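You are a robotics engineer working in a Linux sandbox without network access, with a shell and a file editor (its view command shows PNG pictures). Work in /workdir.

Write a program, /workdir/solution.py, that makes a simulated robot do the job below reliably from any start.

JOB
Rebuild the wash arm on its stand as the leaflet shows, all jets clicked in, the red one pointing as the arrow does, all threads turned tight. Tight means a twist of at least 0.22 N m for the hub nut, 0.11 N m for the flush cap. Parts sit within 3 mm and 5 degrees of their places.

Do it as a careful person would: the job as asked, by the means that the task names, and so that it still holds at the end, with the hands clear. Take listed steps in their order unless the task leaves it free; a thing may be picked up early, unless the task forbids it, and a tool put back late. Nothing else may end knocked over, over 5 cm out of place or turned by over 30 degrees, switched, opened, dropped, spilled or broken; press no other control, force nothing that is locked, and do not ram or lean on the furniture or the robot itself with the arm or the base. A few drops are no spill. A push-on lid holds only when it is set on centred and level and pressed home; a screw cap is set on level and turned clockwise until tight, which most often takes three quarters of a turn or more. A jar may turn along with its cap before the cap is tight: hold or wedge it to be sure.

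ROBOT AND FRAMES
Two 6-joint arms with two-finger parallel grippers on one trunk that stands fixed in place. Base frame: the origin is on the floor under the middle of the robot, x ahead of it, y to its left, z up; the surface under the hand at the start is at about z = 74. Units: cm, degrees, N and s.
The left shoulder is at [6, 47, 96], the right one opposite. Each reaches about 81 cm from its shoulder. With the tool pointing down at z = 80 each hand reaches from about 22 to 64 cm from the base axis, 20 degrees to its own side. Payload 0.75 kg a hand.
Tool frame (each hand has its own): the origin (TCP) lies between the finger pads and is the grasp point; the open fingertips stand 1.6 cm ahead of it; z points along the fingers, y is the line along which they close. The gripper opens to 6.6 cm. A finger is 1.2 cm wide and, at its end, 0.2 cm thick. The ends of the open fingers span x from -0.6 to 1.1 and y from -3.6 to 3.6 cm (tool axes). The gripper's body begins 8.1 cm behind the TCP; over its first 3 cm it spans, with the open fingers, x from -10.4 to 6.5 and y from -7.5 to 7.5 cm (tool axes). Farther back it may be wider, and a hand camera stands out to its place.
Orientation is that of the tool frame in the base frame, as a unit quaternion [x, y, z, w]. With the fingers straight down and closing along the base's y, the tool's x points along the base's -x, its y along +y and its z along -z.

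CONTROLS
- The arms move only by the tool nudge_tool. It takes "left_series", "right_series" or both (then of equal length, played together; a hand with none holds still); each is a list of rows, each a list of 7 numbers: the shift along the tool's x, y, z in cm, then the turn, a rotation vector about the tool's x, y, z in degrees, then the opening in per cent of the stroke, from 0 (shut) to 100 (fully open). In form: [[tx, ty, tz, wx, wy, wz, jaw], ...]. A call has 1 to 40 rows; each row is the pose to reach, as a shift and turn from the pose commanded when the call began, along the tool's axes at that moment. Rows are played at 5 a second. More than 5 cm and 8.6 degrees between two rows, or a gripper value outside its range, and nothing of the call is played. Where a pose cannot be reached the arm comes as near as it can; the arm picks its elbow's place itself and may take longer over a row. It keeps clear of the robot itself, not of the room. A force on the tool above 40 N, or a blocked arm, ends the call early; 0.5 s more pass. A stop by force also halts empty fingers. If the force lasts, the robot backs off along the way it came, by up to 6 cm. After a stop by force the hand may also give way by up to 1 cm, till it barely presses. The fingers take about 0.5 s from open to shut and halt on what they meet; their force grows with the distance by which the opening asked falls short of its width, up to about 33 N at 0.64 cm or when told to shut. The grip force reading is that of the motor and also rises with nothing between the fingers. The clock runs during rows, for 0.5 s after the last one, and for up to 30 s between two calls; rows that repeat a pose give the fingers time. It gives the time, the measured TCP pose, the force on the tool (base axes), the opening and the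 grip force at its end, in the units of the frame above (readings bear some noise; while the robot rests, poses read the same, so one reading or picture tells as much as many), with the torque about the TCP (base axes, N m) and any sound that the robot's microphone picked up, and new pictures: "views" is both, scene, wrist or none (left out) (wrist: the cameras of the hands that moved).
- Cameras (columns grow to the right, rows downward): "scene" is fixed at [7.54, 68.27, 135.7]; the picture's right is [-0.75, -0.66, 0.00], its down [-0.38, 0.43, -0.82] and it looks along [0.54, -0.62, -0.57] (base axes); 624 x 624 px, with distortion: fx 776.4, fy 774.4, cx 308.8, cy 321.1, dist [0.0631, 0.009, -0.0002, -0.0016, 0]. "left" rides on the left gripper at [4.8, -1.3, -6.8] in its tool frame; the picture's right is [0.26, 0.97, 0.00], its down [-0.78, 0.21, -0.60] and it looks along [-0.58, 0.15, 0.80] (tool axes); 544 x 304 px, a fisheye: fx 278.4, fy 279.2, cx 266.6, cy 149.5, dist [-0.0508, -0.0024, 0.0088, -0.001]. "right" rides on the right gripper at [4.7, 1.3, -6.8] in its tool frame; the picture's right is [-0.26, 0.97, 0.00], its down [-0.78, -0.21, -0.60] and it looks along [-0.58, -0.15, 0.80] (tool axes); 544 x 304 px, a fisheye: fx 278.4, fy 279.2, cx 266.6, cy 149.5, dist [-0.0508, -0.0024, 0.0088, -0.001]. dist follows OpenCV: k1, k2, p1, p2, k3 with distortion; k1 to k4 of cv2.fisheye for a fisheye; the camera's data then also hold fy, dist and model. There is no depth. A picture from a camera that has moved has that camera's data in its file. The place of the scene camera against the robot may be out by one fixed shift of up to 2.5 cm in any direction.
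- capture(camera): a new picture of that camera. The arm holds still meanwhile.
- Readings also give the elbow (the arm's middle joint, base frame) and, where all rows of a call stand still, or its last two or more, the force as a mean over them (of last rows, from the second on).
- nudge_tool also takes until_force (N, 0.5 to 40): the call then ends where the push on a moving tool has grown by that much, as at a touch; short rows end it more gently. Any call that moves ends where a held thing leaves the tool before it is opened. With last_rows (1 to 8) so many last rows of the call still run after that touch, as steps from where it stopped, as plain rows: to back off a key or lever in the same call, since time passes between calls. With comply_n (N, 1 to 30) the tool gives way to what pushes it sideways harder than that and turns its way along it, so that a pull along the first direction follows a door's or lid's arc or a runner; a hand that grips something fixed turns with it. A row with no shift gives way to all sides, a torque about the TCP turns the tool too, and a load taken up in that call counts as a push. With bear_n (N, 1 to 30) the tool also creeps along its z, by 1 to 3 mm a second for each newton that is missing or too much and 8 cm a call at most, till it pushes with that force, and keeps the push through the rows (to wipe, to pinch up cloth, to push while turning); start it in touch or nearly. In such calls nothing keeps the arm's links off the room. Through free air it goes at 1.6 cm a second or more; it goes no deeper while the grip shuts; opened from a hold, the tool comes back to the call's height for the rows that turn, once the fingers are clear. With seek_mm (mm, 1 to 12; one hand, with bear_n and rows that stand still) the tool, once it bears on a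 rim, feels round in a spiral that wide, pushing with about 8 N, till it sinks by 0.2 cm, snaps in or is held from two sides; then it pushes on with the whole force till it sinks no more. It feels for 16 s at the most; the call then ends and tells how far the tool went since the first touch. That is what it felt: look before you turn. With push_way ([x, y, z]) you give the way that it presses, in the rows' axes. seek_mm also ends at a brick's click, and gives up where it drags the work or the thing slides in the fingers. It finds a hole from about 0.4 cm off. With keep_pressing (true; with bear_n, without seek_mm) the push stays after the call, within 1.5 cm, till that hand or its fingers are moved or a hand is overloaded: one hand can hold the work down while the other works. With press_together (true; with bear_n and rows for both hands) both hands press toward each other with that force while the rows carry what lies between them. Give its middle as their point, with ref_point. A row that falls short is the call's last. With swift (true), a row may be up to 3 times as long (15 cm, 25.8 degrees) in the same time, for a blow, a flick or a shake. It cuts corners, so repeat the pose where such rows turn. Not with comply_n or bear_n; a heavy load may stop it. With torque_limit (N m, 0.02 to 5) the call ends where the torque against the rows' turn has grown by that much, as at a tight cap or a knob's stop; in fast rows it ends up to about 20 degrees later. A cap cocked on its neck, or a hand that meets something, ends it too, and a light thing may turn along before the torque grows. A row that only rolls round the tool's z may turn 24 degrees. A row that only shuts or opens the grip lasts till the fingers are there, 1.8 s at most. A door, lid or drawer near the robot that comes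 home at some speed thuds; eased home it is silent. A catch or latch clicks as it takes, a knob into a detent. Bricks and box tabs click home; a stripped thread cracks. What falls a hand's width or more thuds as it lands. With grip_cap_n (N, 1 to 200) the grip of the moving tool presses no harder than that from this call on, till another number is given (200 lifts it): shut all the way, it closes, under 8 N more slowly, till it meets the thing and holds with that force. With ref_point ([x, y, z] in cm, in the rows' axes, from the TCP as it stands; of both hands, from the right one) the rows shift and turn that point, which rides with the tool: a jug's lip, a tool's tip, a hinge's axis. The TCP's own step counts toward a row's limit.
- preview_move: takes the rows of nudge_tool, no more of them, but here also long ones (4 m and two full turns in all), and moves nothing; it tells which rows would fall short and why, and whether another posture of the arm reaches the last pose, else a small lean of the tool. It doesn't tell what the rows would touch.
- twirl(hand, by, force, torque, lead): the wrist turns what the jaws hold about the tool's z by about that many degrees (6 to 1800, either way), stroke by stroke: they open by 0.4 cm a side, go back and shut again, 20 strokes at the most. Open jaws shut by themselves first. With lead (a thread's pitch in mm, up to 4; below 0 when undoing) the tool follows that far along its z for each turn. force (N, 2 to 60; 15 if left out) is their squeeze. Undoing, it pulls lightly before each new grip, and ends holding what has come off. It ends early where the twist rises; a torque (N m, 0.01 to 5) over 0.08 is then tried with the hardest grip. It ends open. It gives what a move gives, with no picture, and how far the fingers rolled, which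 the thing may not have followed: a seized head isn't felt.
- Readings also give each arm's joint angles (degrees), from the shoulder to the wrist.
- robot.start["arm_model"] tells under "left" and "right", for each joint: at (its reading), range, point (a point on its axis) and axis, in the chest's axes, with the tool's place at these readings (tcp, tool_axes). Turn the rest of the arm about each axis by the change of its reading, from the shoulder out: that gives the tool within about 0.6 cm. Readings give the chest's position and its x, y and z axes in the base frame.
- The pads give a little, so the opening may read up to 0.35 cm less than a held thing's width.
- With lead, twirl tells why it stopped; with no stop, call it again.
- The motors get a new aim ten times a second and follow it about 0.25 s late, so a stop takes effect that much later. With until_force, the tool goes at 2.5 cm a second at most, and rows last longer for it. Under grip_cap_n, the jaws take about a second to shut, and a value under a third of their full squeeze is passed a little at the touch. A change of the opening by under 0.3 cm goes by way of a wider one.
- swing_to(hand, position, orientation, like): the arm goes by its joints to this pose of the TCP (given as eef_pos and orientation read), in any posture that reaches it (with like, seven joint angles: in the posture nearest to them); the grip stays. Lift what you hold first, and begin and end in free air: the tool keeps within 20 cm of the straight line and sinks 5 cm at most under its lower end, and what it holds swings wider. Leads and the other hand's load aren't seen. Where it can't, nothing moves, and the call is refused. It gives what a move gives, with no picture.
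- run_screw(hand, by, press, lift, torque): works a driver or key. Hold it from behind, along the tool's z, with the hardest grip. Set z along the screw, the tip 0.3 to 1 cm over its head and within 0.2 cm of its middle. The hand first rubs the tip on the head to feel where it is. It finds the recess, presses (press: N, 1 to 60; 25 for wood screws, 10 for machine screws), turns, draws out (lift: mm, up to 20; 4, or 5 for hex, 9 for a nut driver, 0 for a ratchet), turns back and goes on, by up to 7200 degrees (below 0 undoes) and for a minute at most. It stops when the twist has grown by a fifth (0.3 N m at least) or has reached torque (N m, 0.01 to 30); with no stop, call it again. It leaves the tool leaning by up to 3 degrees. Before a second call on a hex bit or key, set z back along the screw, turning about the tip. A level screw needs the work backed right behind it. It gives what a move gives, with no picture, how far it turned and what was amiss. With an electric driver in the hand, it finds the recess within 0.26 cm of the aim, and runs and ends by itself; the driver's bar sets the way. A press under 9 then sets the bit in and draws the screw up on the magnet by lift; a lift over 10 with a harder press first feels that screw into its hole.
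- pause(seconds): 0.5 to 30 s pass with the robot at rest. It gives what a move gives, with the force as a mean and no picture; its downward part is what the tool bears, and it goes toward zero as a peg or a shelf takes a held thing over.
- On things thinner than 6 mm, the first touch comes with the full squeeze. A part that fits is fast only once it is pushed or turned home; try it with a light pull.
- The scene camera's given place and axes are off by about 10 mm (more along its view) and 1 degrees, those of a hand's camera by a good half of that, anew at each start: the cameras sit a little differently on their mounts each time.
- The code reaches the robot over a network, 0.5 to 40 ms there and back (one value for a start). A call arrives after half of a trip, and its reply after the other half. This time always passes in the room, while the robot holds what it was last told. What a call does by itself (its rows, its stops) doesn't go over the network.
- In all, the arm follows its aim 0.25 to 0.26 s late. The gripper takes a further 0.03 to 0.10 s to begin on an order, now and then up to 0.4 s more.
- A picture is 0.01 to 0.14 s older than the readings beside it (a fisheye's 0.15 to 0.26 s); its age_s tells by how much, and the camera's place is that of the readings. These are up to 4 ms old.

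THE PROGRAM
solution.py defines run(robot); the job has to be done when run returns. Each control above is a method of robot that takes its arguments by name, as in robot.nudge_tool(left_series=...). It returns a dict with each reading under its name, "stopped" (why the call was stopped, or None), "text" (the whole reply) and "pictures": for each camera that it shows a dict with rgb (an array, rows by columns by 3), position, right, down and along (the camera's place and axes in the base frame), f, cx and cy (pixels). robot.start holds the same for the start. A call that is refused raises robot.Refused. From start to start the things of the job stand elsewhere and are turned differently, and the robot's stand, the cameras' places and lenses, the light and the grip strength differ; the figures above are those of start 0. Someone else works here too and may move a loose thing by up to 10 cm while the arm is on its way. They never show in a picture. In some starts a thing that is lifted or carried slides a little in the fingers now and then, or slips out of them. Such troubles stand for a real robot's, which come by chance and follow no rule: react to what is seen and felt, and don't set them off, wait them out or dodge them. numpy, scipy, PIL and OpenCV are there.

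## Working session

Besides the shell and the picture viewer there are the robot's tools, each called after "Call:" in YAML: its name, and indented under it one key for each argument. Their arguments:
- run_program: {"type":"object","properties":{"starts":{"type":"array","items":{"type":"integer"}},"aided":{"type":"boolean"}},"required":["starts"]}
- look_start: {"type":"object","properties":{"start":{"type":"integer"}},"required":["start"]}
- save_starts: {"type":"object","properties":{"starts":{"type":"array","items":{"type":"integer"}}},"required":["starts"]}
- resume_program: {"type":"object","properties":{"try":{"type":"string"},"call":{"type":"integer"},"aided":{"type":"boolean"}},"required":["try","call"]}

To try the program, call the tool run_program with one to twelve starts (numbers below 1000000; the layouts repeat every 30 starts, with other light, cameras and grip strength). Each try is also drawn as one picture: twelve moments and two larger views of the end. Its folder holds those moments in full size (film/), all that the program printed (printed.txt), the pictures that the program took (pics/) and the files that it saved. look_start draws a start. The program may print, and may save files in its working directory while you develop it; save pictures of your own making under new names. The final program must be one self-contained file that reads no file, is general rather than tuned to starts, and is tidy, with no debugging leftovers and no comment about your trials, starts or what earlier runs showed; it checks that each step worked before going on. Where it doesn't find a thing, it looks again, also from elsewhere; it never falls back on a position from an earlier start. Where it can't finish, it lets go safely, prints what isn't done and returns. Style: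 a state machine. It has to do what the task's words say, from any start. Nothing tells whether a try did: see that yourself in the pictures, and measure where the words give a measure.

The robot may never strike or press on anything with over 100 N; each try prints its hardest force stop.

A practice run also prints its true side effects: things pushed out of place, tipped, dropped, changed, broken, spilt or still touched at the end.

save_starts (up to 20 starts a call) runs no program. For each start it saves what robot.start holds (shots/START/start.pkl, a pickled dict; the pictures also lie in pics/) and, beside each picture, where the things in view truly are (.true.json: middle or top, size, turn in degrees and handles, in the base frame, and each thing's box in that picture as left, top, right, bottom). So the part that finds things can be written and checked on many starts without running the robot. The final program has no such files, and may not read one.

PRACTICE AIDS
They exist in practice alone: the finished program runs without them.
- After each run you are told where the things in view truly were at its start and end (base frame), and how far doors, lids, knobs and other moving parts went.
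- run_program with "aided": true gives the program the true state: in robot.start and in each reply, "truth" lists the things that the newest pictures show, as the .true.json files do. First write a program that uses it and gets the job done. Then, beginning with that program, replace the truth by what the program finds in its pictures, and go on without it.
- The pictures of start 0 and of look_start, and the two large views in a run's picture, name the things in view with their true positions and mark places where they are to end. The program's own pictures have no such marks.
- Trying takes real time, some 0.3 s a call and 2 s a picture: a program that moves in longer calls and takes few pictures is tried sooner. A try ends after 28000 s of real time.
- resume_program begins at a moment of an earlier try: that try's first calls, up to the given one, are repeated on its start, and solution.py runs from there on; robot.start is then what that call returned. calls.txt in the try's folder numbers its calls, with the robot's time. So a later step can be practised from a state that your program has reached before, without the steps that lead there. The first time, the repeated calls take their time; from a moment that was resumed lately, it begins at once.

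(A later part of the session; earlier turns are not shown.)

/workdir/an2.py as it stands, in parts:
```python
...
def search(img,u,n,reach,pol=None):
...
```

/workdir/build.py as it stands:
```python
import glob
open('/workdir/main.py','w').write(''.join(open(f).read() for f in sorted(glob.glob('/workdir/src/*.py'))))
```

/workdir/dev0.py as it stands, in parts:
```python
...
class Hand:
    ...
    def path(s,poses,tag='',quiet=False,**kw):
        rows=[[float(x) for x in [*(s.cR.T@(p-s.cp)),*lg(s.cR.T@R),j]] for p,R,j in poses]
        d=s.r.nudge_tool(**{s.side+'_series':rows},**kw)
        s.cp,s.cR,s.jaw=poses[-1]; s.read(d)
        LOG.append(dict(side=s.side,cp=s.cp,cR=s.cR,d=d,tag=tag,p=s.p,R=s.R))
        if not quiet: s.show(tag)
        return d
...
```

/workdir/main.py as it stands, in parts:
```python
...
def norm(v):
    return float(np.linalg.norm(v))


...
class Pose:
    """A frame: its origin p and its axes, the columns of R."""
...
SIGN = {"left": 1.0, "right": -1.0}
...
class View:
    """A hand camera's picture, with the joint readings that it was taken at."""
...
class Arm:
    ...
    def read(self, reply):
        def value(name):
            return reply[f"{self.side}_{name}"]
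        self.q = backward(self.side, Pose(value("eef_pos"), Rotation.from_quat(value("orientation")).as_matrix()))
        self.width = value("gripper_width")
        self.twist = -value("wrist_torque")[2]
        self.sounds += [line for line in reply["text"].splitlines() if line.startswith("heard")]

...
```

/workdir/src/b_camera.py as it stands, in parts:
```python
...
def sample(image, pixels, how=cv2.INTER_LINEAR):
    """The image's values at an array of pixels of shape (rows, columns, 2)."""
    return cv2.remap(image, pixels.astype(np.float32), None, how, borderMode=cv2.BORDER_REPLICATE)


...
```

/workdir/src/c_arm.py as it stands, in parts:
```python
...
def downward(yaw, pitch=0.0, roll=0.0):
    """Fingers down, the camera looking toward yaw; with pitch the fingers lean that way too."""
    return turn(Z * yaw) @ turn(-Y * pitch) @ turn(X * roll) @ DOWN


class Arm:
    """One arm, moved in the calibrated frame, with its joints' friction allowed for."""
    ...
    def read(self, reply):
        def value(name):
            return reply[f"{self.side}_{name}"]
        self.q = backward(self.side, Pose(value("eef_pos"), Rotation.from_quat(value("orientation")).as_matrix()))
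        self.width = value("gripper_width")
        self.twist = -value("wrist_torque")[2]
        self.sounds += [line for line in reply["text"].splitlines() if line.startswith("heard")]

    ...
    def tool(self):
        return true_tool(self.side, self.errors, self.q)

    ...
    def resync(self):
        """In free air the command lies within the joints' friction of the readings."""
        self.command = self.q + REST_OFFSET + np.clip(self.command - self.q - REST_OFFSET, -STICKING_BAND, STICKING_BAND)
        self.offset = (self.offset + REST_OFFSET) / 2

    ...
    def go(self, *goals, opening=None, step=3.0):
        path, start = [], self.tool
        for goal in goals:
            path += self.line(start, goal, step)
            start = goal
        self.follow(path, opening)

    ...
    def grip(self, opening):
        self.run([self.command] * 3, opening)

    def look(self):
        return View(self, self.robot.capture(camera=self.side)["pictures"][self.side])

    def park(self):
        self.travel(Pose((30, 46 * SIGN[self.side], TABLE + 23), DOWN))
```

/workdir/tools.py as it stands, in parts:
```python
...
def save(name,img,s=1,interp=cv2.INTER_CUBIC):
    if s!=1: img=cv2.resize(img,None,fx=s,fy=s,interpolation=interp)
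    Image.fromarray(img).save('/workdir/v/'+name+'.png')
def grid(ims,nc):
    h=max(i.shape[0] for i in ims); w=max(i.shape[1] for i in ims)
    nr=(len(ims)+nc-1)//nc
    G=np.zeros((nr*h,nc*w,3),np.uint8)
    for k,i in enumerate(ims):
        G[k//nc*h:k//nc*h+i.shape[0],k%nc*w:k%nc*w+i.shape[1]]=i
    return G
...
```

View /workdir/start0/pics/000_scene.png

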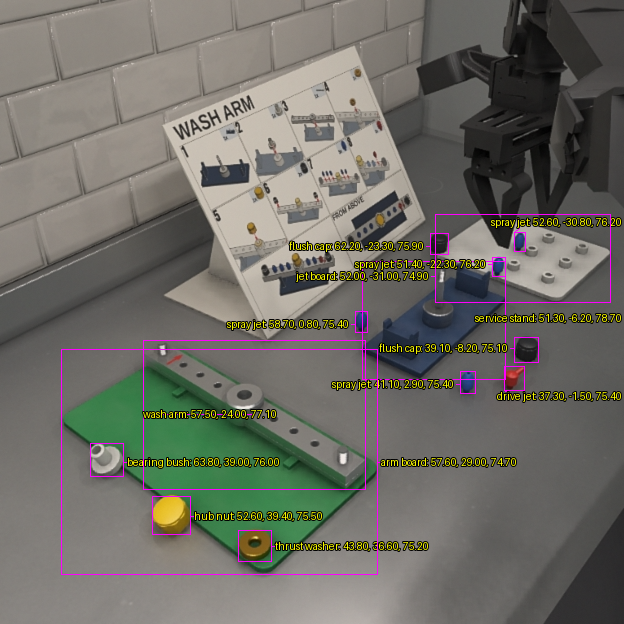

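```bash
cd /workdir && sed -i 's/self.twist = -value("wrist_torque")\[2\]/self.twist = value("wrist_torque")[2]/' src/c_arm.py && python3 build.py && cat > dev.py <<'EOF'
"""dev only: logging wrapper"""
import pickle, contextlib, traceback, time, sys, numpy as np
class Logged:
    def __init__(s, robot):
        s._r=robot; s.start=robot.start; s.Refused=robot.Refused; s.log=[('start',{},robot.start)]; s.last=robot.start; s.n=0
    def __getattr__(s,name):
        f=getattr(s._r,name)
        def g(**k):
            r=f(**k); s.n+=1; s.log.append((name,k,r)); s.last=r
            return r
        return g
    def dump(s): pickle.dump(s.log,open('log.pkl','wb'))
def wrapped(fn):
    def run(robot):
        R=Logged(robot); t=time.process_time()
        with open('out.txt','w',buffering=1) as f, contextlib.redirect_stdout(f):
            try: fn(R)
            except Exception: traceback.print_exc(file=f)
            print('cpu',round(time.process_time()-t,1),'calls',R.n,'time',R.last.get('time'))
        R.dump()
    return run
EOF
cat > solution.py <<'EOF'
import sys; sys.path.insert(0,'/workdir')
from main import *
from dev import wrapped
SURVEY=[(43,10,97,-145,-10,-5,6.6),(50,22,92,-90,-15,0,6.6),(56,29,94,-65,-10,-5,6.6),(54,23,93,-60,-5,0,6.6),(30,3,94,-15,-15,0,6.6),(30,32,94,-15,-10,-5,6.6),(56,37,94,25,0,0,6.6),(57,39,95,55,-10,0,6.6),(53,35,94,70,-15,0,6.6),(46,32,94,135,-15,-5,6.6),(44,24,88,10,12,15,2.5),(42,18,86,-50,10,-15,2.5)]
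@wrapped
def run(robot):
    A={s:Arm(robot,s) for s in SIGN}
    A['right'].park()
    for s,a in A.items():
        k=SIGN[s]
        for x,y,z,yaw,p,r,w in SURVEY:
            a.go(Pose((x,y*k,z),downward(yaw*k,p,r*k)),opening=w,step=4.0); a.resync(); v=a.look()
            print(s,np.round(a.tool.p,1),np.round(a.q-v.q,2),a.width)
        a.park(); a.grip(6.6)
EOF
```

```text
(no output)
```

Call:
run_program:
  starts: [31,37,38]

```text
start 31: the program ran to its end; ended at 96 s after 53 calls; force stops 0; side effects: none; picture: runs/016_start31/film.png
truly, at the start (base frame, cm): service stand middle [53.3, 6.2, 78.7], turned -23.0 degrees; bearing bush middle [46.8, 41.8, 75.5], turned 23.0 degrees; wash arm middle [43.1, 23.7, 76.8], turned -171.0 degrees; thrust washer middle [58.2, 44.2, 74.4], turned -84.0 degrees; hub nut middle [71.1, 39.3, 75.5], turned -156.0 degrees; flush cap middle [40.2, -17.8, 75.1], turned 83.0 degrees; flush cap middle [54.5, -42.0, 75.3], turned -4.0 degrees; spray jet middle [60.7, -41.0, 75.1], turned 174.0 degrees; spray jet middle [44.7, -17.7, 74.8], turned 171.0 degrees; spray jet middle [54.5, -31.2, 76.2], turned 129.0 degrees; spray jet middle [35.7, -21.4, 75.4], turned 53.0 degrees; spray jet middle [35.1, -2.9, 75.4], turned -156.0 degrees; drive jet middle [52.1, -45.9, 75.4], turned -121.0 degrees; jet board middle [52.0, -31.0, 74.9], turned -90.0 degrees; arm board middle [57.0, 29.0, 74.7], turned -90.0 degrees
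truly, at the end (base frame, cm): service stand middle [53.3, 6.2, 78.7], turned -23.0 degrees; bearing bush middle [46.8, 41.8, 75.5], turned 23.0 degrees; wash arm middle [43.1, 23.7, 76.8], turned -171.0 degrees; thrust washer middle [58.2, 44.2, 74.4], turned -84.0 degrees; hub nut middle [71.1, 39.3, 75.5], turned -156.0 degrees; flush cap middle [40.2, -17.8, 75.1], turned 83.0 degrees; flush cap middle [54.5, -42.0, 75.3], turned -4.0 degrees; spray jet middle [60.7, -41.0, 75.1], turned 174.0 degrees; spray jet middle [44.7, -17.7, 74.8], turned 171.0 degrees; spray jet middle [54.5, -31.2, 76.2], turned 129.0 degrees; spray jet middle [35.7, -21.4, 75.4], turned 53.0 degrees; spray jet middle [35.1, -2.9, 75.4], turned -156.0 degrees; drive jet middle [52.1, -45.9, 75.4], turned -121.0 degrees; jet board middle [52.0, -31.0, 74.9], turned -90.0 degrees; arm board middle [57.0, 29.0, 74.7], turned -90.0 degrees

start 37: the program ran to its end; ended at 95 s after 53 calls; force stops 0; side effects: none; picture: runs/016_start37/film.png
truly, at the start (base frame, cm): service stand middle [46.0, -8.2, 78.7], turned -108.0 degrees; bearing bush middle [36.1, 36.6, 75.5], turned -171.0 degrees; wash arm middle [61.5, 10.7, 76.2], turned 82.0 degrees; thrust washer middle [48.3, 35.5, 75.2], turned 112.0 degrees; hub nut middle [37.1, 43.6, 75.0], turned -77.0 degrees; flush cap middle [62.9, -9.5, 75.1], turned -62.0 degrees; flush cap middle [38.8, -43.0, 75.1], turned 36.0 degrees; spray jet middle [59.1, -17.8, 75.4], turned 110.0 degrees; spray jet middle [43.0, -36.3, 76.2], turned -145.0 degrees; spray jet middle [36.9, -27.4, 74.8], turned 101.0 degrees; spray jet middle [44.0, -46.2, 75.4], turned 134.0 degrees; spray jet middle [61.5, -38.9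, 76.2], turned -103.0 degrees; drive jet middle [64.8, -19.3, 75.4], turned 70.0 degrees; jet board middle [52.0, -31.0, 74.9], turned -90.0 degrees; arm board middle [57.0, 29.0, 74.7], turned -90.0 degrees
truly, at the end (base frame, cm): service stand middle [46.0, -8.2, 78.7], turned -108.0 degrees; bearing bush middle [36.1, 36.6, 75.5], turned -171.0 degrees; wash arm middle [61.5, 10.7, 76.2], turned 82.0 degrees; thrust washer middle [48.3, 35.5, 75.2], turned 112.0 degrees; hub nut middle [37.1, 43.6, 75.0], turned -77.0 degrees; flush cap middle [62.9, -9.5, 75.1], turned -62.0 degrees; flush cap middle [38.8, -43.0, 75.1], turned 36.0 degrees; spray jet middle [59.1, -17.8, 75.4], turned 110.0 degrees; spray jet middle [43.0, -36.3, 76.2], turned -145.0 degrees; spray jet middle [36.9, -27.4, 74.8], turned 101.0 degrees; spray jet middle [44.0, -46.2, 75.4], turned 134.0 degrees; spray jet middle [61.5, -38.9, 76.2], turned -103.0 degrees; drive jet middle [64.8, -19.3, 75.4], turned 70.0 degrees; jet board middle [52.0, -31.0, 74.9], turned -90.0 degrees; arm board middle [57.0, 29.0, 74.7], turned -90.0 degrees

start 38: the program ran to its end; ended at 96 s after 53 calls; force stops 0; side effects: none; picture: runs/016_start38/film.png
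truly, at the start (base frame, cm): service stand middle [36.4, -7.6, 78.7], turned -81.0 degrees; bearing bush middle [46.0, 39.3, 75.9], turned 159.0 degrees; wash arm middle [58.9, 11.1, 76.2], turned 90.0 degrees; thrust washer middle [39.3, 33.7, 74.8], turned 80.0 degrees; hub nut middle [49.1, 29.4, 75.8], turned -147.0 degrees; flush cap middle [49.5, -9.1, 75.1], turned -78.0 degrees; flush cap middle [29.9, -25.4, 75.1], turned 86.0 degrees; spray jet middle [53.7, -18.8, 74.8], turned -176.0 degrees; spray jet middle [40.3, -43.7, 75.4], turned 2.0 degrees; spray jet middle [51.0, -44.9, 75.4], turned 79.0 degrees; spray jet middle [52.9, -34.3, 76.2], turned -143.0 degrees; spray jet middle [65.7, -35.4, 75.4], turned -11.0 degrees; drive jet middle [51.4, -15.0, 75.4], turned 117.0 degrees; jet board middle [52.0, -31.0, 74.9], turned -90.0 degrees; arm board middle [57.0, 29.0, 74.7], turned -90.0 degrees
truly, at the end (base frame, cm): service stand middle [36.4, -7.6, 78.7], turned -81.0 degrees; bearing bush middle [46.0, 39.3, 75.9], turned 159.0 degrees; wash arm middle [58.9, 11.1, 76.2], turned 90.0 degrees; thrust washer middle [39.3, 33.7, 74.8], turned 80.0 degrees; hub nut middle [49.1, 29.4, 75.8], turned -147.0 degrees; flush cap middle [49.5, -9.1, 75.1], turned -78.0 degrees; flush cap middle [29.9, -25.4, 75.1], turned 86.0 degrees; spray jet middle [40.3, -43.7, 75.4], turned 2.0 degrees; spray jet middle [51.0, -44.9, 75.4], turned 79.0 degrees; spray jet middle [65.7, -35.4, 75.4], turned -11.0 degrees; drive jet middle [51.4, -15.0, 75.4], turned 117.0 degrees; jet board middle [52.0, -31.0, 74.9], turned -90.0 degrees; arm board middle [57.0, 29.0, 74.7], turned -90.0 degrees
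```

Call:
run_program:
  starts: [39,42,43,46,47,49,52,53,58]

```text
start 39: the program ran to its end; ended at 96 s after 53 calls; force stops 0; side effects: none; picture: runs/017_start39/film.png
truly, at the start (base frame, cm): service stand middle [44.1, -9.2, 78.7], turned -34.0 degrees; bearing bush middle [62.5, 21.2, 76.3], turned 111.0 degrees; wash arm middle [39.4, 28.7, 76.5], turned -45.0 degrees; thrust washer middle [68.8, 25.2, 75.2], turned 58.0 degrees; hub nut middle [56.9, 34.5, 75.0], turned -142.0 degrees; flush cap middle [35.3, -24.1, 75.1], turned 1.0 degrees; flush cap middle [50.0, -43.6, 75.9], turned -151.0 degrees; spray jet middle [50.0, -26.4, 75.4], turned 49.0 degrees; spray jet middle [52.1, -54.2, 74.8], turned -4.0 degrees; spray jet middle [62.6, -21.4, 75.4], turned -89.0 degrees; spray jet middle [39.5, -32.3, 75.4], turned 116.0 degrees; spray jet middle [44.5, -54.5, 75.4], turned 51.0 degrees; drive jet middle [68.4, -38.4, 75.4], turned 122.0 degrees; arm board middle [54.8, 19.3, 74.7], turned -90.0 degrees; jet board middle [52.0, -41.0, 74.9], turned -90.0 degrees
truly, at the end (base frame, cm): service stand middle [44.1, -9.2, 78.7], turned -34.0 degrees; bearing bush middle [62.5, 21.2, 76.3], turned 111.0 degrees; wash arm middle [39.4, 28.7, 76.5], turned -45.0 degrees; thrust washer middle [68.8, 25.2, 75.2], turned 58.0 degrees; hub nut middle [56.9, 34.5, 75.0], turned -142.0 degrees; flush cap middle [35.3, -24.1, 75.1], turned 1.0 degrees; flush cap middle [50.0, -43.6, 75.9], turned -151.0 degrees; spray jet middle [50.0, -26.4, 75.4], turned 49.0 degrees; spray jet middle [52.1, -54.2, 74.8], turned -4.0 degrees; spray jet middle [62.6, -21.4, 75.4], turned -89.0 degrees; spray jet middle [39.5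, -32.3, 75.4], turned 116.0 degrees; spray jet middle [44.5, -54.5, 75.4], turned 51.0 degrees; drive jet middle [68.4, -38.4, 75.4], turned 122.0 degrees; jet board middle [52.0, -41.0, 74.9], turned -90.0 degrees; arm board middle [54.8, 19.3, 74.7], turned -90.0 degrees

start 42: the program ran to its end; ended at 95 s after 53 calls; force stops 0; side effects: none; picture: runs/017_start42/film.png
truly, at the start (base frame, cm): service stand middle [41.7, 0.5, 78.7], turned 1.0 degrees; bearing bush middle [29.7, 13.7, 75.5], turned -148.0 degrees; wash arm middle [71.9, 26.4, 76.5], turned 10.0 degrees; thrust washer middle [42.5, 27.7, 75.0], turned -94.0 degrees; hub nut middle [39.8, 34.1, 75.0], turned 176.0 degrees; flush cap middle [64.4, -37.1, 75.3], turned 84.0 degrees; flush cap middle [62.0, -20.4, 75.1], turned 102.0 degrees; spray jet middle [43.5, -26.3, 75.4], turned -25.0 degrees; spray jet middle [48.4, -21.7, 75.4], turned -177.0 degrees; spray jet middle [38.7, -32.0, 75.4], turned 40.0 degrees; spray jet middle [50.6, -25.2, 75.4], turned 178.0 degrees; spray jet middle [47.6, -49.1, 75.4], turned 102.0 degrees; drive jet middle [38.2, -42.8, 75.4], turned -14.0 degrees; jet board middle [52.0, -36.0, 74.9], turned -90.0 degrees; arm board middle [59.5, 25.9, 74.7], turned -90.0 degrees
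truly, at the end (base frame, cm): service stand middle [41.7, 0.5, 78.7], turned 1.0 degrees; bearing bush middle [29.7, 13.7, 75.5], turned -148.0 degrees; wash arm middle [71.9, 26.4, 76.5], turned 10.0 degrees; thrust washer middle [42.5, 27.7, 75.0], turned -94.0 degrees; hub nut middle [39.8, 34.1, 75.0], turned 176.0 degrees; flush cap middle [64.4, -37.1, 75.3], turned 84.0 degrees; flush cap middle [62.0, -20.4, 75.1], turned 102.0 degrees; spray jet middle [43.5, -26.3, 75.4], turned -25.0 degrees; spray jet middle [48.4, -21.7, 75.4], turned -177.0 degrees; spray jet middle [38.7, -32.0, 75.4], turned 40.0 degrees; spray jet middle [50.6, -25.2, 75.4], turned 178.0 degrees; spray jet middle [47.6, -49.1, 75.4], turned 102.0 degrees; drive jet middle [38.2, -42.8, 75.4], turned -14.0 degrees; jet board middle [52.0, -36.0, 74.9], turned -90.0 degrees; arm board middle [59.5, 25.9, 74.7], turned -90.0 degrees

start 43: the program ran to its end; ended at 96 s after 53 calls; force stops 0; side effects: none; picture: runs/017_start43/film.png
truly, at the start (base frame, cm): service stand middle [56.0, 5.0, 78.7], turned -57.0 degrees; bearing bush middle [39.4, 33.5, 76.1], turned -56.0 degrees; wash arm middle [71.4, 26.8, 76.8], turned 19.0 degrees; thrust washer middle [63.0, 36.6, 75.2], turned 26.0 degrees; hub nut middle [48.7, 36.7, 75.8], turned -106.0 degrees; flush cap middle [43.7, -14.8, 75.1], turned 27.0 degrees; flush cap middle [54.6, -16.0, 75.1], turned -82.0 degrees; spray jet middle [66.7, -33.2, 75.4], turned 24.0 degrees; spray jet middle [38.0, -3.6, 75.4], turned -161.0 degrees; spray jet middle [37.1, -9.2, 75.4], turned -86.0 degrees; spray jet middle [51.0, -29.2, 76.2], turned 113.0 degrees; spray jet middle [43.6, -0.3, 75.4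], turned -153.0 degrees; drive jet middle [56.8, -43.5, 75.2], turned 144.0 degrees; jet board middle [52.0, -31.0, 74.9], turned -90.0 degrees
truly, at the end (base frame, cm): service stand middle [56.0, 5.0, 78.7], turned -57.0 degrees; bearing bush middle [39.4, 33.5, 76.1], turned -56.0 degrees; wash arm middle [71.4, 26.8, 76.8], turned 19.0 degrees; thrust washer middle [63.0, 36.6, 75.2], turned 26.0 degrees; hub nut middle [48.7, 36.7, 75.8], turned -106.0 degrees; flush cap middle [43.7, -14.8, 75.1], turned 27.0 degrees; flush cap middle [54.6, -16.0, 75.1], turned -82.0 degrees; spray jet middle [66.7, -33.2, 75.4], turned 24.0 degrees; spray jet middle [38.0, -3.6, 75.4], turned -161.0 degrees; spray jet middle [37.1, -9.2, 75.4], turned -86.0 degrees; spray jet middle [51.0, -29.2, 76.2], turned 113.0 degrees; spray jet middle [43.6, -0.3, 75.4], turned -153.0 degrees; drive jet middle [56.8, -43.5, 75.2], turned 144.0 degrees; jet board middle [52.0, -31.0, 74.9], turned -90.0 degrees; arm board middle [56.9, 29.4, 74.7], turned -88.0 degrees

start 46: the program ran to its end; ended at 96 s after 53 calls; force stops 0; side effects: none; picture: runs/017_start46/film.png
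truly, at the start (base frame, cm): service stand middle [58.7, -7.5, 78.7], turned 88.0 degrees; bearing bush middle [72.5, 30.2, 76.3], turned 109.0 degrees; wash arm middle [45.2, 41.2, 75.7], turned 6.0 degrees; thrust washer middle [51.1, 20.9, 75.1], turned 164.0 degrees; hub nut middle [54.4, 9.4, 75.0], turned 133.0 degrees; flush cap middle [48.1, -9.2, 75.1], turned -68.0 degrees; flush cap middle [58.5, -24.2, 75.9], turned -15.0 degrees; spray jet middle [56.8, -43.8, 74.8], turned -13.0 degrees; spray jet middle [68.2, -39.4, 75.4], turned 151.0 degrees; spray jet middle [44.4, -21.9, 75.4], turned -49.0 degrees; spray jet middle [50.9, -22.5, 76.2], turned -92.0 degrees; spray jet middle [46.8, -27.6, 76.2], turned -1.0 degrees; drive jet middle [40.7, 0.0, 75.4], turned 149.0 degrees; jet board middle [57.0, -31.0, 74.9], turned -90.0 degrees
truly, at the end (base frame, cm): service stand middle [58.7, -7.5, 78.7], turned 88.0 degrees; bearing bush middle [72.5, 30.2, 76.3], turned 109.0 degrees; wash arm middle [45.2, 41.2, 75.7], turned 6.0 degrees; thrust washer middle [51.1, 20.9, 75.1], turned 164.0 degrees; hub nut middle [54.4, 9.4, 75.0], turned 133.0 degrees; flush cap middle [48.1, -9.2, 75.1], turned -68.0 degrees; flush cap middle [58.5, -24.2, 75.9], turned -15.0 degrees; spray jet middle [56.8, -43.8, 74.8], turned -13.0 degrees; spray jet middle [68.2, -39.4, 75.4], turned 151.0 degrees; spray jet middle [44.4, -21.9, 75.4], turned -49.0 degrees; spray jet middle [50.9, -22.5, 76.2], turned -92.0 degrees; spray jet middle [46.8, -27.6, 76.2], turned -1.0 degrees; drive jet middle [40.7, 0.0, 75.4], turned 149.0 degrees; jet board middle [57.0, -31.0, 74.9], turned -90.0 degrees; arm board middle [62.2, 30.5, 74.7], turned -88.0 degrees

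start 47: the program ran to its end; ended at 97 s after 53 calls; force stops 0; side effects: none; picture: runs/017_start47/film.png
truly, at the start (base frame, cm): service stand middle [49.1, -3.7, 78.7], turned -80.0 degrees; bearing bush middle [62.1, -9.3, 75.5], turned -164.0 degrees; wash arm middle [43.8, 13.8, 76.8], turned 2.0 degrees; thrust washer middle [44.0, 24.4, 75.2], turned -161.0 degrees; hub nut middle [68.3, 19.8, 75.8], turned -114.0 degrees; flush cap middle [36.8, -23.2, 75.1], turned 135.0 degrees; flush cap middle [64.9, -18.8, 75.1], turned 11.0 degrees; spray jet middle [58.7, -18.6, 75.4], turned 57.0 degrees; spray jet middle [44.6, -46.9, 76.4], turned -35.0 degrees; spray jet middle [60.5, -30.1, 75.4], turned -16.0 degrees; spray jet middle [42.1, -31.2, 74.9], turned -161.0 degrees; spray jet middle [65.5, -40.4, 75.4], turned -27.0 degrees; drive jet middle [60.5, -36.5, 76.2], turned -42.0 degrees; jet board middle [51.7, -41.6, 74.9], turned -90.0 degrees; arm board middle [57.0, 19.0, 74.7], turned -90.0 degrees
truly, at the end (base frame, cm): service stand middle [49.1, -3.7, 78.7], turned -80.0 degrees; bearing bush middle [62.1, -9.3, 75.5], turned -164.0 degrees; wash arm middle [43.8, 13.8, 76.8], turned 2.0 degrees; thrust washer middle [44.0, 24.4, 75.2], turned -161.0 degrees; hub nut middle [68.3, 19.8, 75.8], turned -114.0 degrees; flush cap middle [36.8, -23.2, 75.1], turned 135.0 degrees; flush cap middle [64.9, -18.8, 75.1], turned 11.0 degrees; spray jet middle [58.7, -18.6, 75.4], turned 57.0 degrees; spray jet middle [44.6, -46.9, 76.4], turned -35.0 degrees; spray jet middle [60.5, -30.1, 75.4], turned -16.0 degrees; spray jet middle [42.1, -31.2, 74.9], turned -161.0 degrees; spray jet middle [65.5, -40.4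, 75.4], turned -27.0 degrees; drive jet middle [60.5, -36.5, 76.2], turned -42.0 degrees; jet board middle [51.7, -41.6, 74.9], turned -90.0 degrees; folded teal t-shirt middle [47.4, 77.6, 76.9], turned -89.0 degrees; folded teal t-shirt middle [49.1, 78.1, 74.9], turned -91.0 degrees

start 49: the program ran to its end; ended at 96 s after 53 calls; force stops 0; side effects: none; picture: runs/017_start49/film.png
truly, at the start (base frame, cm): service stand middle [58.7, -11.4, 78.7], turned -16.0 degrees; bearing bush middle [48.2, 9.2, 75.5], turned -134.0 degrees; wash arm middle [53.9, 22.8, 76.9], turned 153.0 degrees; thrust washer middle [47.1, 37.5, 74.4], turned -54.0 degrees; hub nut middle [76.1, 28.1, 75.8], turned -148.0 degrees; flush cap middle [68.5, -34.7, 75.6], turned 26.0 degrees; flush cap middle [33.2, -47.9, 75.1], turned -125.0 degrees; spray jet middle [50.0, -25.3, 75.4], turned -74.0 degrees; spray jet middle [62.5, -22.5, 75.4], turned -19.0 degrees; spray jet middle [40.8, -18.5, 75.4], turned -117.0 degrees; spray jet middle [57.9, -51.1, 74.8], turned -174.0 degrees; drive jet middle [61.5, -45.5, 75.4], turned 92.0 degrees; jet board middle [57.0, -36.0, 74.9], turned -90.0 degrees; arm board middle [62.2, 23.5, 74.7], turned -91.0 degrees
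truly, at the end (base frame, cm): service stand middle [58.7, -11.4, 78.7], turned -16.0 degrees; bearing bush middle [48.2, 9.2, 75.5], turned -134.0 degrees; wash arm middle [53.9, 22.8, 76.9], turned 153.0 degrees; thrust washer middle [47.1, 37.5, 74.4], turned -54.0 degrees; hub nut middle [76.1, 28.1, 75.8], turned -148.0 degrees; flush cap middle [68.5, -34.7, 75.6], turned 26.0 degrees; flush cap middle [33.2, -47.9, 75.1], turned -125.0 degrees; spray jet middle [50.0, -25.3, 75.4], turned -74.0 degrees; spray jet middle [56.1, -51.4, 75.5], turned -83.0 degrees; spray jet middle [62.5, -22.5, 75.4], turned -19.0 degrees; spray jet middle [40.8, -18.5, 75.4], turned -117.0 degrees; spray jet middle [57.9, -51.1, 74.8], turned -174.0 degrees; drive jet middle [61.5, -45.5, 75.4], turned 92.0 degrees; jet board middle [57.0, -36.0, 74.9], turned -90.0 degrees

start 52: the program ran to its end; ended at 96 s after 53 calls; force stops 0; side effects: none; picture: runs/017_start52/film.png
truly, at the start (base frame, cm): service stand middle [55.3, -9.1, 78.7], turned 43.0 degrees; bearing bush middle [67.0, 27.8, 76.3], turned -146.0 degrees; wash arm middle [64.7, 16.9, 77.1], turned -3.0 degrees; thrust washer middle [41.8, 28.6, 75.2], turned -32.0 degrees; hub nut middle [65.3, 33.6, 75.6], turned -71.0 degrees; flush cap middle [71.6, -38.3, 75.1], turned -122.0 degrees; flush cap middle [30.9, -24.1, 75.1], turned 43.0 degrees; spray jet middle [53.7, -43.8, 76.2], turned -55.0 degrees; spray jet middle [48.2, -46.2, 75.4], turned -60.0 degrees; spray jet middle [41.3, -23.6, 75.4], turned -65.0 degrees; spray jet middle [39.8, -27.6, 75.4], turned -120.0 degrees; spray jet middle [41.1, -18.6, 75.4], turned 70.0 degrees; drive jet middle [44.8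, -21.4, 74.7], turned 46.0 degrees; arm board middle [57.4, 23.6, 74.7], turned -88.0 degrees; jet board middle [52.0, -36.0, 74.9], turned -90.0 degrees
truly, at the end (base frame, cm): service stand middle [55.3, -9.1, 78.7], turned 43.0 degrees; bearing bush middle [67.0, 27.8, 76.3], turned -146.0 degrees; wash arm middle [64.7, 16.9, 77.1], turned -3.0 degrees; thrust washer middle [41.8, 28.6, 75.2], turned -32.0 degrees; hub nut middle [65.3, 33.6, 75.6], turned -71.0 degrees; flush cap middle [71.6, -38.3, 75.1], turned -122.0 degrees; flush cap middle [30.9, -24.1, 75.1], turned 43.0 degrees; spray jet middle [53.7, -43.8, 76.2], turned -55.0 degrees; spray jet middle [48.2, -46.2, 75.4], turned -60.0 degrees; spray jet middle [41.3, -23.6, 75.4], turned -65.0 degrees; spray jet middle [39.8, -27.6, 75.4], turned -120.0 degrees; spray jet middle [41.1, -18.6, 75.4], turned 70.0 degrees; drive jet middle [44.8, -21.4, 74.7], turned 46.0 degrees; jet board middle [52.0, -36.0, 74.9], turned -90.0 degrees; arm board middle [57.4, 23.6, 74.7], turned -88.0 degrees

start 53: the program ran to its end; ended at 96 s after 53 calls; force stops 0; side effects: none; picture: runs/017_start53/film.png
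truly, at the start (base frame, cm): service stand middle [38.0, 0.4, 78.7], turned -172.0 degrees; bearing bush middle [43.4, 12.9, 75.5], turned -132.0 degrees; wash arm middle [64.5, 37.8, 76.5], turned -120.0 degrees; thrust washer middle [50.6, 28.6, 75.2], turned -137.0 degrees; hub nut middle [41.6, 35.2, 75.8], turned -164.0 degrees; flush cap middle [38.7, -44.1, 75.1], turned 1.0 degrees; flush cap middle [56.6, -14.0, 75.1], turned 106.0 degrees; spray jet middle [54.1, -46.1, 74.8], turned -135.0 degrees; spray jet middle [44.7, -18.2, 75.4], turned 163.0 degrees; spray jet middle [51.1, -45.3, 75.4], turned -140.0 degrees; spray jet middle [53.4, -18.7, 75.4], turned -9.0 degrees; spray jet middle [36.6, -13.5, 75.4], turned -54.0 degrees; drive jet middle [60.8, -34.8, 76.2], turned 24.0 degrees; jet board middle [52.0, -31.0, 74.9], turned -90.0 degrees; wash arm leaflet middle [78.6, -8.8, 87.3], turned -99.0 degrees
truly, at the end (base frame, cm): service stand middle [38.0, 0.4, 78.7], turned -172.0 degrees; bearing bush middle [43.4, 12.9, 75.5], turned -132.0 degrees; wash arm middle [64.5, 37.8, 76.5], turned -120.0 degrees; thrust washer middle [50.6, 28.6, 75.2], turned -137.0 degrees; hub nut middle [41.6, 35.2, 75.8], turned -164.0 degrees; flush cap middle [38.7, -44.1, 75.1], turned 1.0 degrees; flush cap middle [56.6, -14.0, 75.1], turned 106.0 degrees; spray jet middle [54.1, -46.1, 74.8], turned -135.0 degrees; spray jet middle [44.7, -18.2, 75.4], turned 163.0 degrees; spray jet middle [51.1, -45.3, 75.4], turned -140.0 degrees; spray jet middle [53.4, -18.7, 75.4], turned -9.0 degrees; spray jet middle [36.6, -13.5, 75.4], turned -54.0 degrees; drive jet middle [60.8, -34.8, 76.2], turned 24.0 degrees; jet board middle [52.0, -31.0, 74.9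], turned -90.0 degrees; arm board middle [56.2, 29.3, 74.7], turned -90.0 degrees

start 58: the program ran to its end; ended at 95 s after 53 calls; force stops 0; side effects: none; picture: runs/017_start58/film.png
truly, at the start (base frame, cm): service stand middle [58.4, -5.7, 78.7], turned -74.0 degrees; bearing bush middle [53.9, 32.5, 76.3], turned 125.0 degrees; wash arm middle [49.7, 16.5, 75.7], turned 0.0 degrees; thrust washer middle [45.3, 37.7, 74.9], turned -13.0 degrees; hub nut middle [43.4, 28.3, 75.8], turned -68.0 degrees; flush cap middle [39.5, 2.5, 75.1], turned -154.0 degrees; flush cap middle [34.6, -18.8, 75.1], turned -115.0 degrees; spray jet middle [38.2, -5.1, 75.4], turned 131.0 degrees; spray jet middle [39.9, -41.9, 75.4], turned -96.0 degrees; spray jet middle [38.7, -25.0, 75.4], turned -149.0 degrees; spray jet middle [47.6, -30.3, 75.6], turned 82.0 degrees; spray jet middle [46.9, -41.7, 75.4], turned 151.0 degrees; drive jet middle [68.6, -37.3, 74.7], turned -152.0 degrees; jet board middle [52.0, -31.0, 74.9], turned -90.0 degrees; arm board middle [58.5, 29.1, 74.7], turned -85.0 degrees
truly, at the end (base frame, cm): service stand middle [58.4, -5.7, 78.7], turned -74.0 degrees; bearing bush middle [53.9, 32.5, 76.3], turned 125.0 degrees; wash arm middle [49.7, 16.5, 75.7], turned 0.0 degrees; thrust washer middle [45.3, 37.7, 74.9], turned -13.0 degrees; hub nut middle [43.4, 28.3, 75.8], turned -68.0 degrees; flush cap middle [39.5, 2.5, 75.1], turned -154.0 degrees; flush cap middle [34.6, -18.8, 75.1], turned -115.0 degrees; spray jet middle [38.2, -5.1, 75.4], turned 131.0 degrees; spray jet middle [39.9, -41.9, 75.4], turned -96.0 degrees; spray jet middle [38.7, -25.0, 75.4], turned -149.0 degrees; spray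 jet middle [47.6, -30.3, 75.6], turned 82.0 degrees; spray jet middle [46.9, -41.7, 75.4], turned 151.0 degrees; drive jet middle [68.6, -37.3, 74.7], turned -152.0 degrees; jet board middle [52.0, -31.0, 74.9], turned -90.0 degrees; arm board middle [58.5, 29.1, 74.7], turned -85.0 degrees
```

```bash
cd /workdir && cat runs/016_start31/out.txt | tail -8; cat > off.py <<'EOF'
"""dev only: offline access to logged runs"""
import pickle, glob, numpy as np, cv2
from tools import save, grid, truth
import main as M
np.set_printoptions(precision=2,suppress=True,linewidth=200)
class Fake:
    def __init__(s,start): s.start=start
def logof(run):
    return pickle.load(open(glob.glob(f'/workdir/runs/{run}')[-1]+'/log.pkl','rb'))
def views(run):
    L=logof(run); R=Fake(L[0][2]); A={s:M.Arm(R,s) for s in M.SIGN}; V=[]
    for name,k,r in L:
        if name=='capture':
            a=A[k['camera']]; v=M.View(a,r['pictures'][a.side]); V.append(v)
        elif 'left_eef_pos' in r:
            for a in A.values(): a.read(r)
    return A,V
EOF
python3 -c "
from off import *
A,V=views('016_start31')
save('a',grid([v.rgb for v in V[:12]],3))
save('b',grid([v.rgb for v in V[12:]],3))
"
```

```text
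right [ 30.1 -31.9  94.8] [ 0.12  0.01  0.01 -0.05  0.01  0.02] 6.62
right [ 55.8 -37.1  94.2] [-0.   -0.05  0.11  0.03 -0.   -0.16] 6.62
right [ 57.2 -39.1  94.9] [-0.01 -0.16  0.28  0.08 -0.1  -0.15] 6.62
right [ 53.  -35.1  93.8] [ 0.01 -0.06  0.14  0.04 -0.07 -0.1 ] 6.62
right [ 46.  -32.   94.6] [ 0.07 -0.09  0.18  0.03 -0.07 -0.01] 6.62
right [ 43.8 -24.1  88. ] [ 0.08 -0.01  0.09  0.   -0.02 -0.06] 2.51
right [ 42.1 -17.9  86.3] [ 0.06  0.05 -0.1  -0.07  0.16  0.01] 2.51
cpu 0.6 calls 53 time 96.0
```

View /workdir/v/a.png

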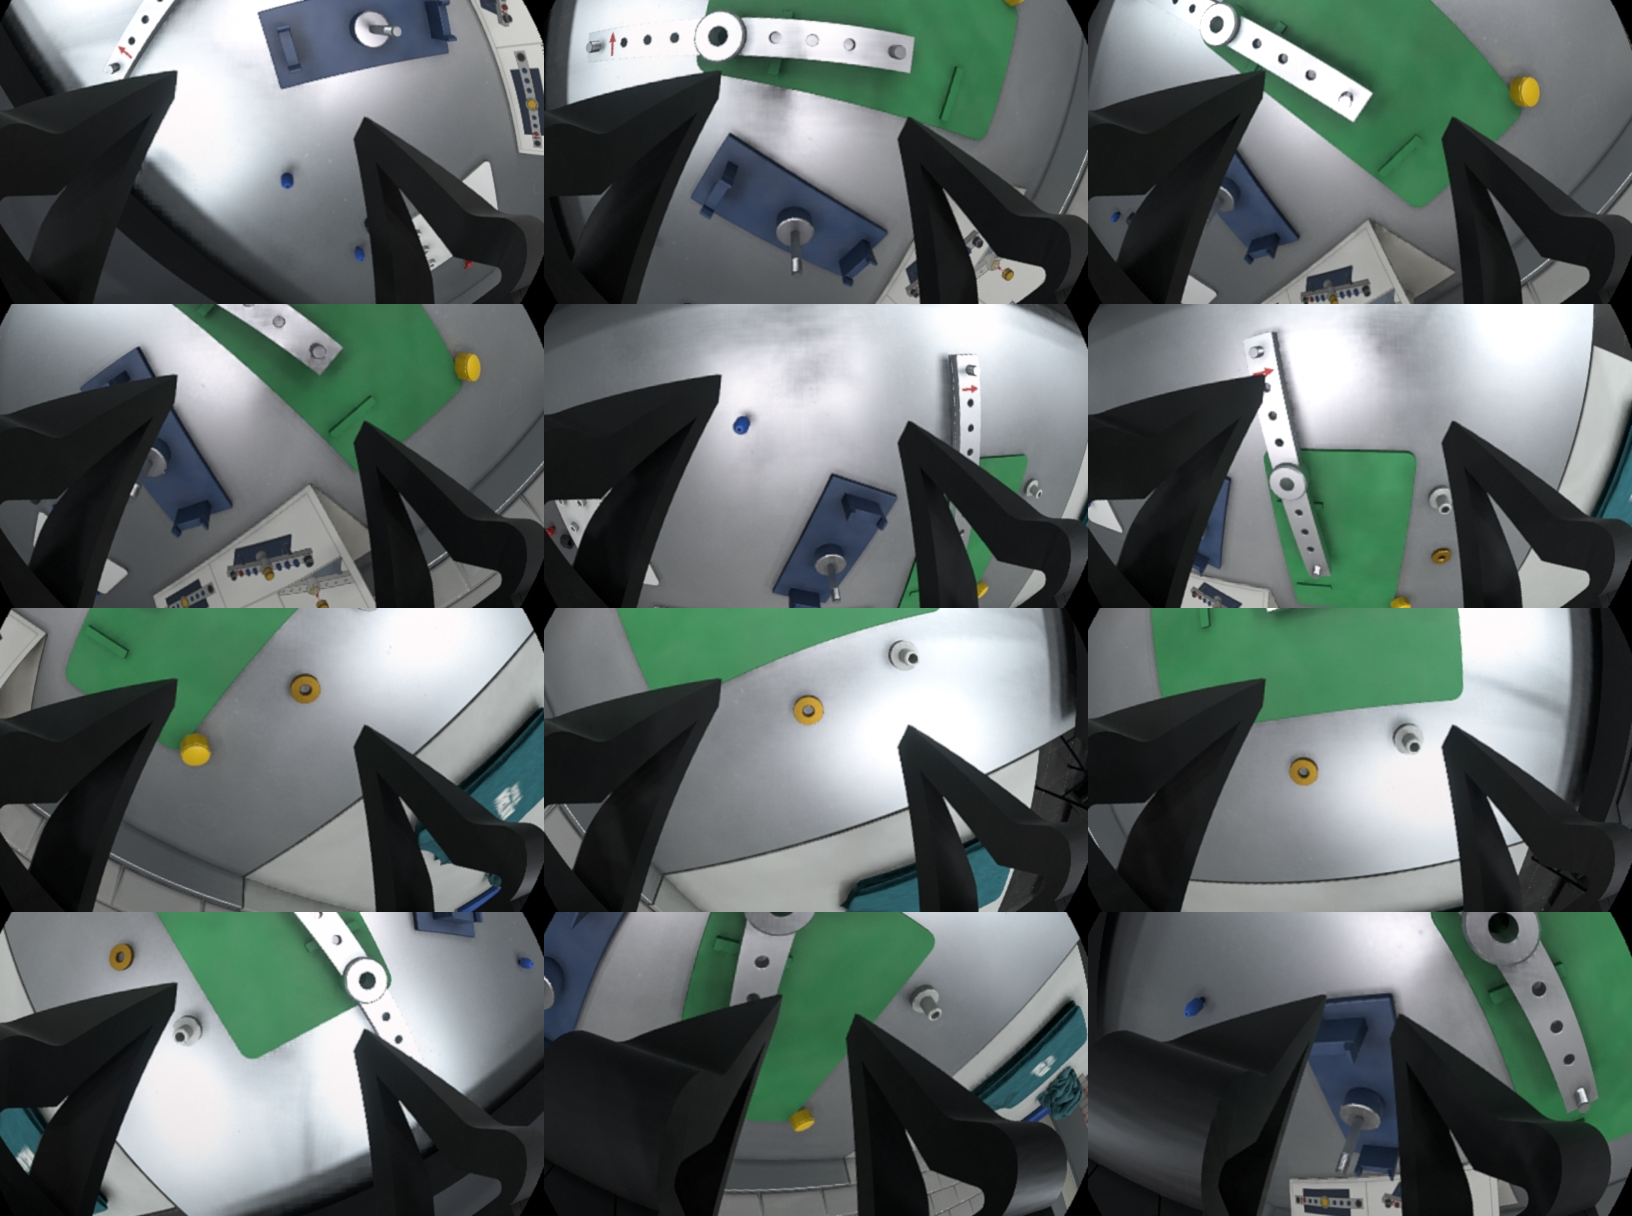

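View /workdir/v/b.png

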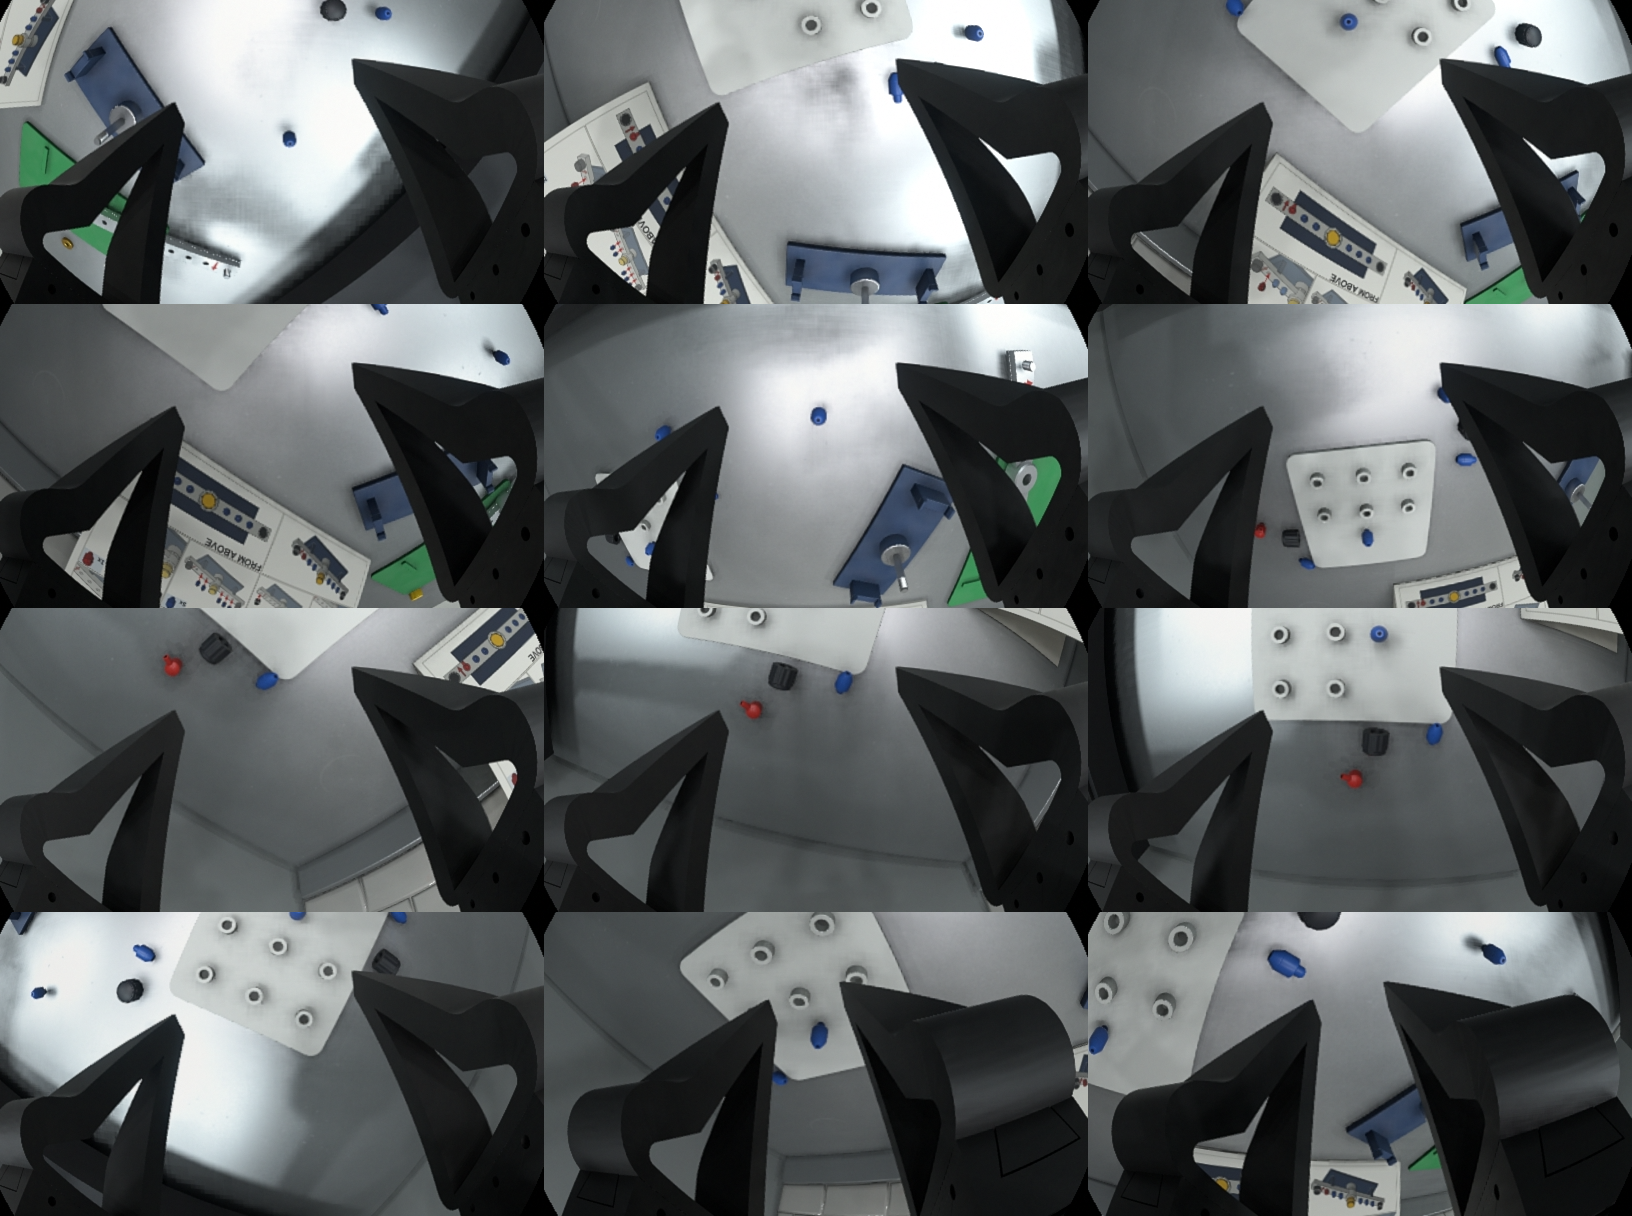

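```bash
cd /workdir
cat > t1.py <<'EOF'
from off import *
from an2 import search
for run in ('016_start31','016_start37','017_start42','017_start52'):
    A,V=views(run)
    for side,vs in (('left',V[:10]),('right',V[12:22])):
        med=np.median([v.rgb.mean(2) for v in vs],0).astype(np.float32); mx=np.max([v.rgb.mean(2) for v in vs],0)
        dark=(mx<75).astype(np.uint8); cs,_=cv2.findContours(dark,cv2.RETR_EXTERNAL,cv2.CHAIN_APPROX_NONE)
        u=np.vstack([c[:,0] for c in cs if len(c)>300]).astype(float); u=u[(u[:,0]>100)&(u[:,0]<440)&(u[:,1]<220)&(u[:,1]>20)]
        g=cv2.GaussianBlur(med,(0,0),2); n=np.c_[cv2.Sobel(g,-1,1,0)[u[:,1].astype(int),u[:,0].astype(int)],cv2.Sobel(g,-1,0,1)[u[:,1].astype(int),u[:,0].astype(int)]]; n/=np.linalg.norm(n,axis=1)[:,None]+1e-9
        out=[]
        for gam in (.5,1,1.5,2.2):
            O=[];B=[]
            for v in vs:
                im=v.rgb.mean(2).astype(np.float32); o,s=search(im**gam,u,n,3,1); O.append(o); B.append(M.sample(im,(u+n*5)[None])[0])
            O=np.array(O);B=np.array(B); ok=(B>70); O=O-np.median(O,0); Bc=B-np.median(B,0); ok&=abs(O)<1.5
            out.append((np.polyfit(Bc[ok],O[ok],1)[0]*100,O[ok].std()))
        print(run,side,np.array(out).ravel(),'ws',[v.width for v in vs[:3]])
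        if side=='left': print(M.sample(vs[0].rgb.mean(2).astype(np.float32),(u[40]+np.arange(-5,6)[:,None]*n[40])[None])[0])
EOF
python3 t1.py
```

```text
016_start31 left [-0.2   0.16 -0.11  0.12 -0.06  0.12 -0.03  0.13] ws [6.6, 6.6, 6.6]
[ 27.36  28.    27.4   26.14  25.64  32.    74.52 128.35 135.99 134.42 134.46]
016_start31 right [-0.16  0.14 -0.08  0.1  -0.05  0.1  -0.02  0.1 ] ws [6.62, 6.62, 6.62]
016_start37 left [-0.25  0.19 -0.13  0.12 -0.06  0.1  -0.04  0.12] ws [6.61, 6.61, 6.61]
[31.49 32.52 31.12 32.09 31.07 31.33 38.36 61.17 80.21 85.78 85.73]
016_start37 right [-0.29  0.17 -0.13  0.1  -0.05  0.08 -0.01  0.08] ws [6.62, 6.62, 6.62]
017_start42 left [-0.19  0.17 -0.12  0.13 -0.08  0.14 -0.07  0.15] ws [6.59, 6.59, 6.59]
[ 32.42  33.65  33.17  33.2   33.07  31.33  35.59  67.36 107.1  118.93 116.94]
017_start42 right [-0.14  0.14 -0.07  0.11 -0.04  0.11 -0.02  0.13] ws [6.63, 6.63, 6.63]
017_start52 left [-0.14  0.12 -0.08  0.1  -0.06  0.11 -0.04  0.12] ws [6.62, 6.62, 6.62]
[ 29.98  29.57  29.66  29.66  30.12  26.67  28.67  71.36  99.83 109.65 108.88]
017_start52 right [-0.19  0.16 -0.11  0.12 -0.06  0.11 -0.04  0.11] ws [6.61, 6.61, 6.61]
```

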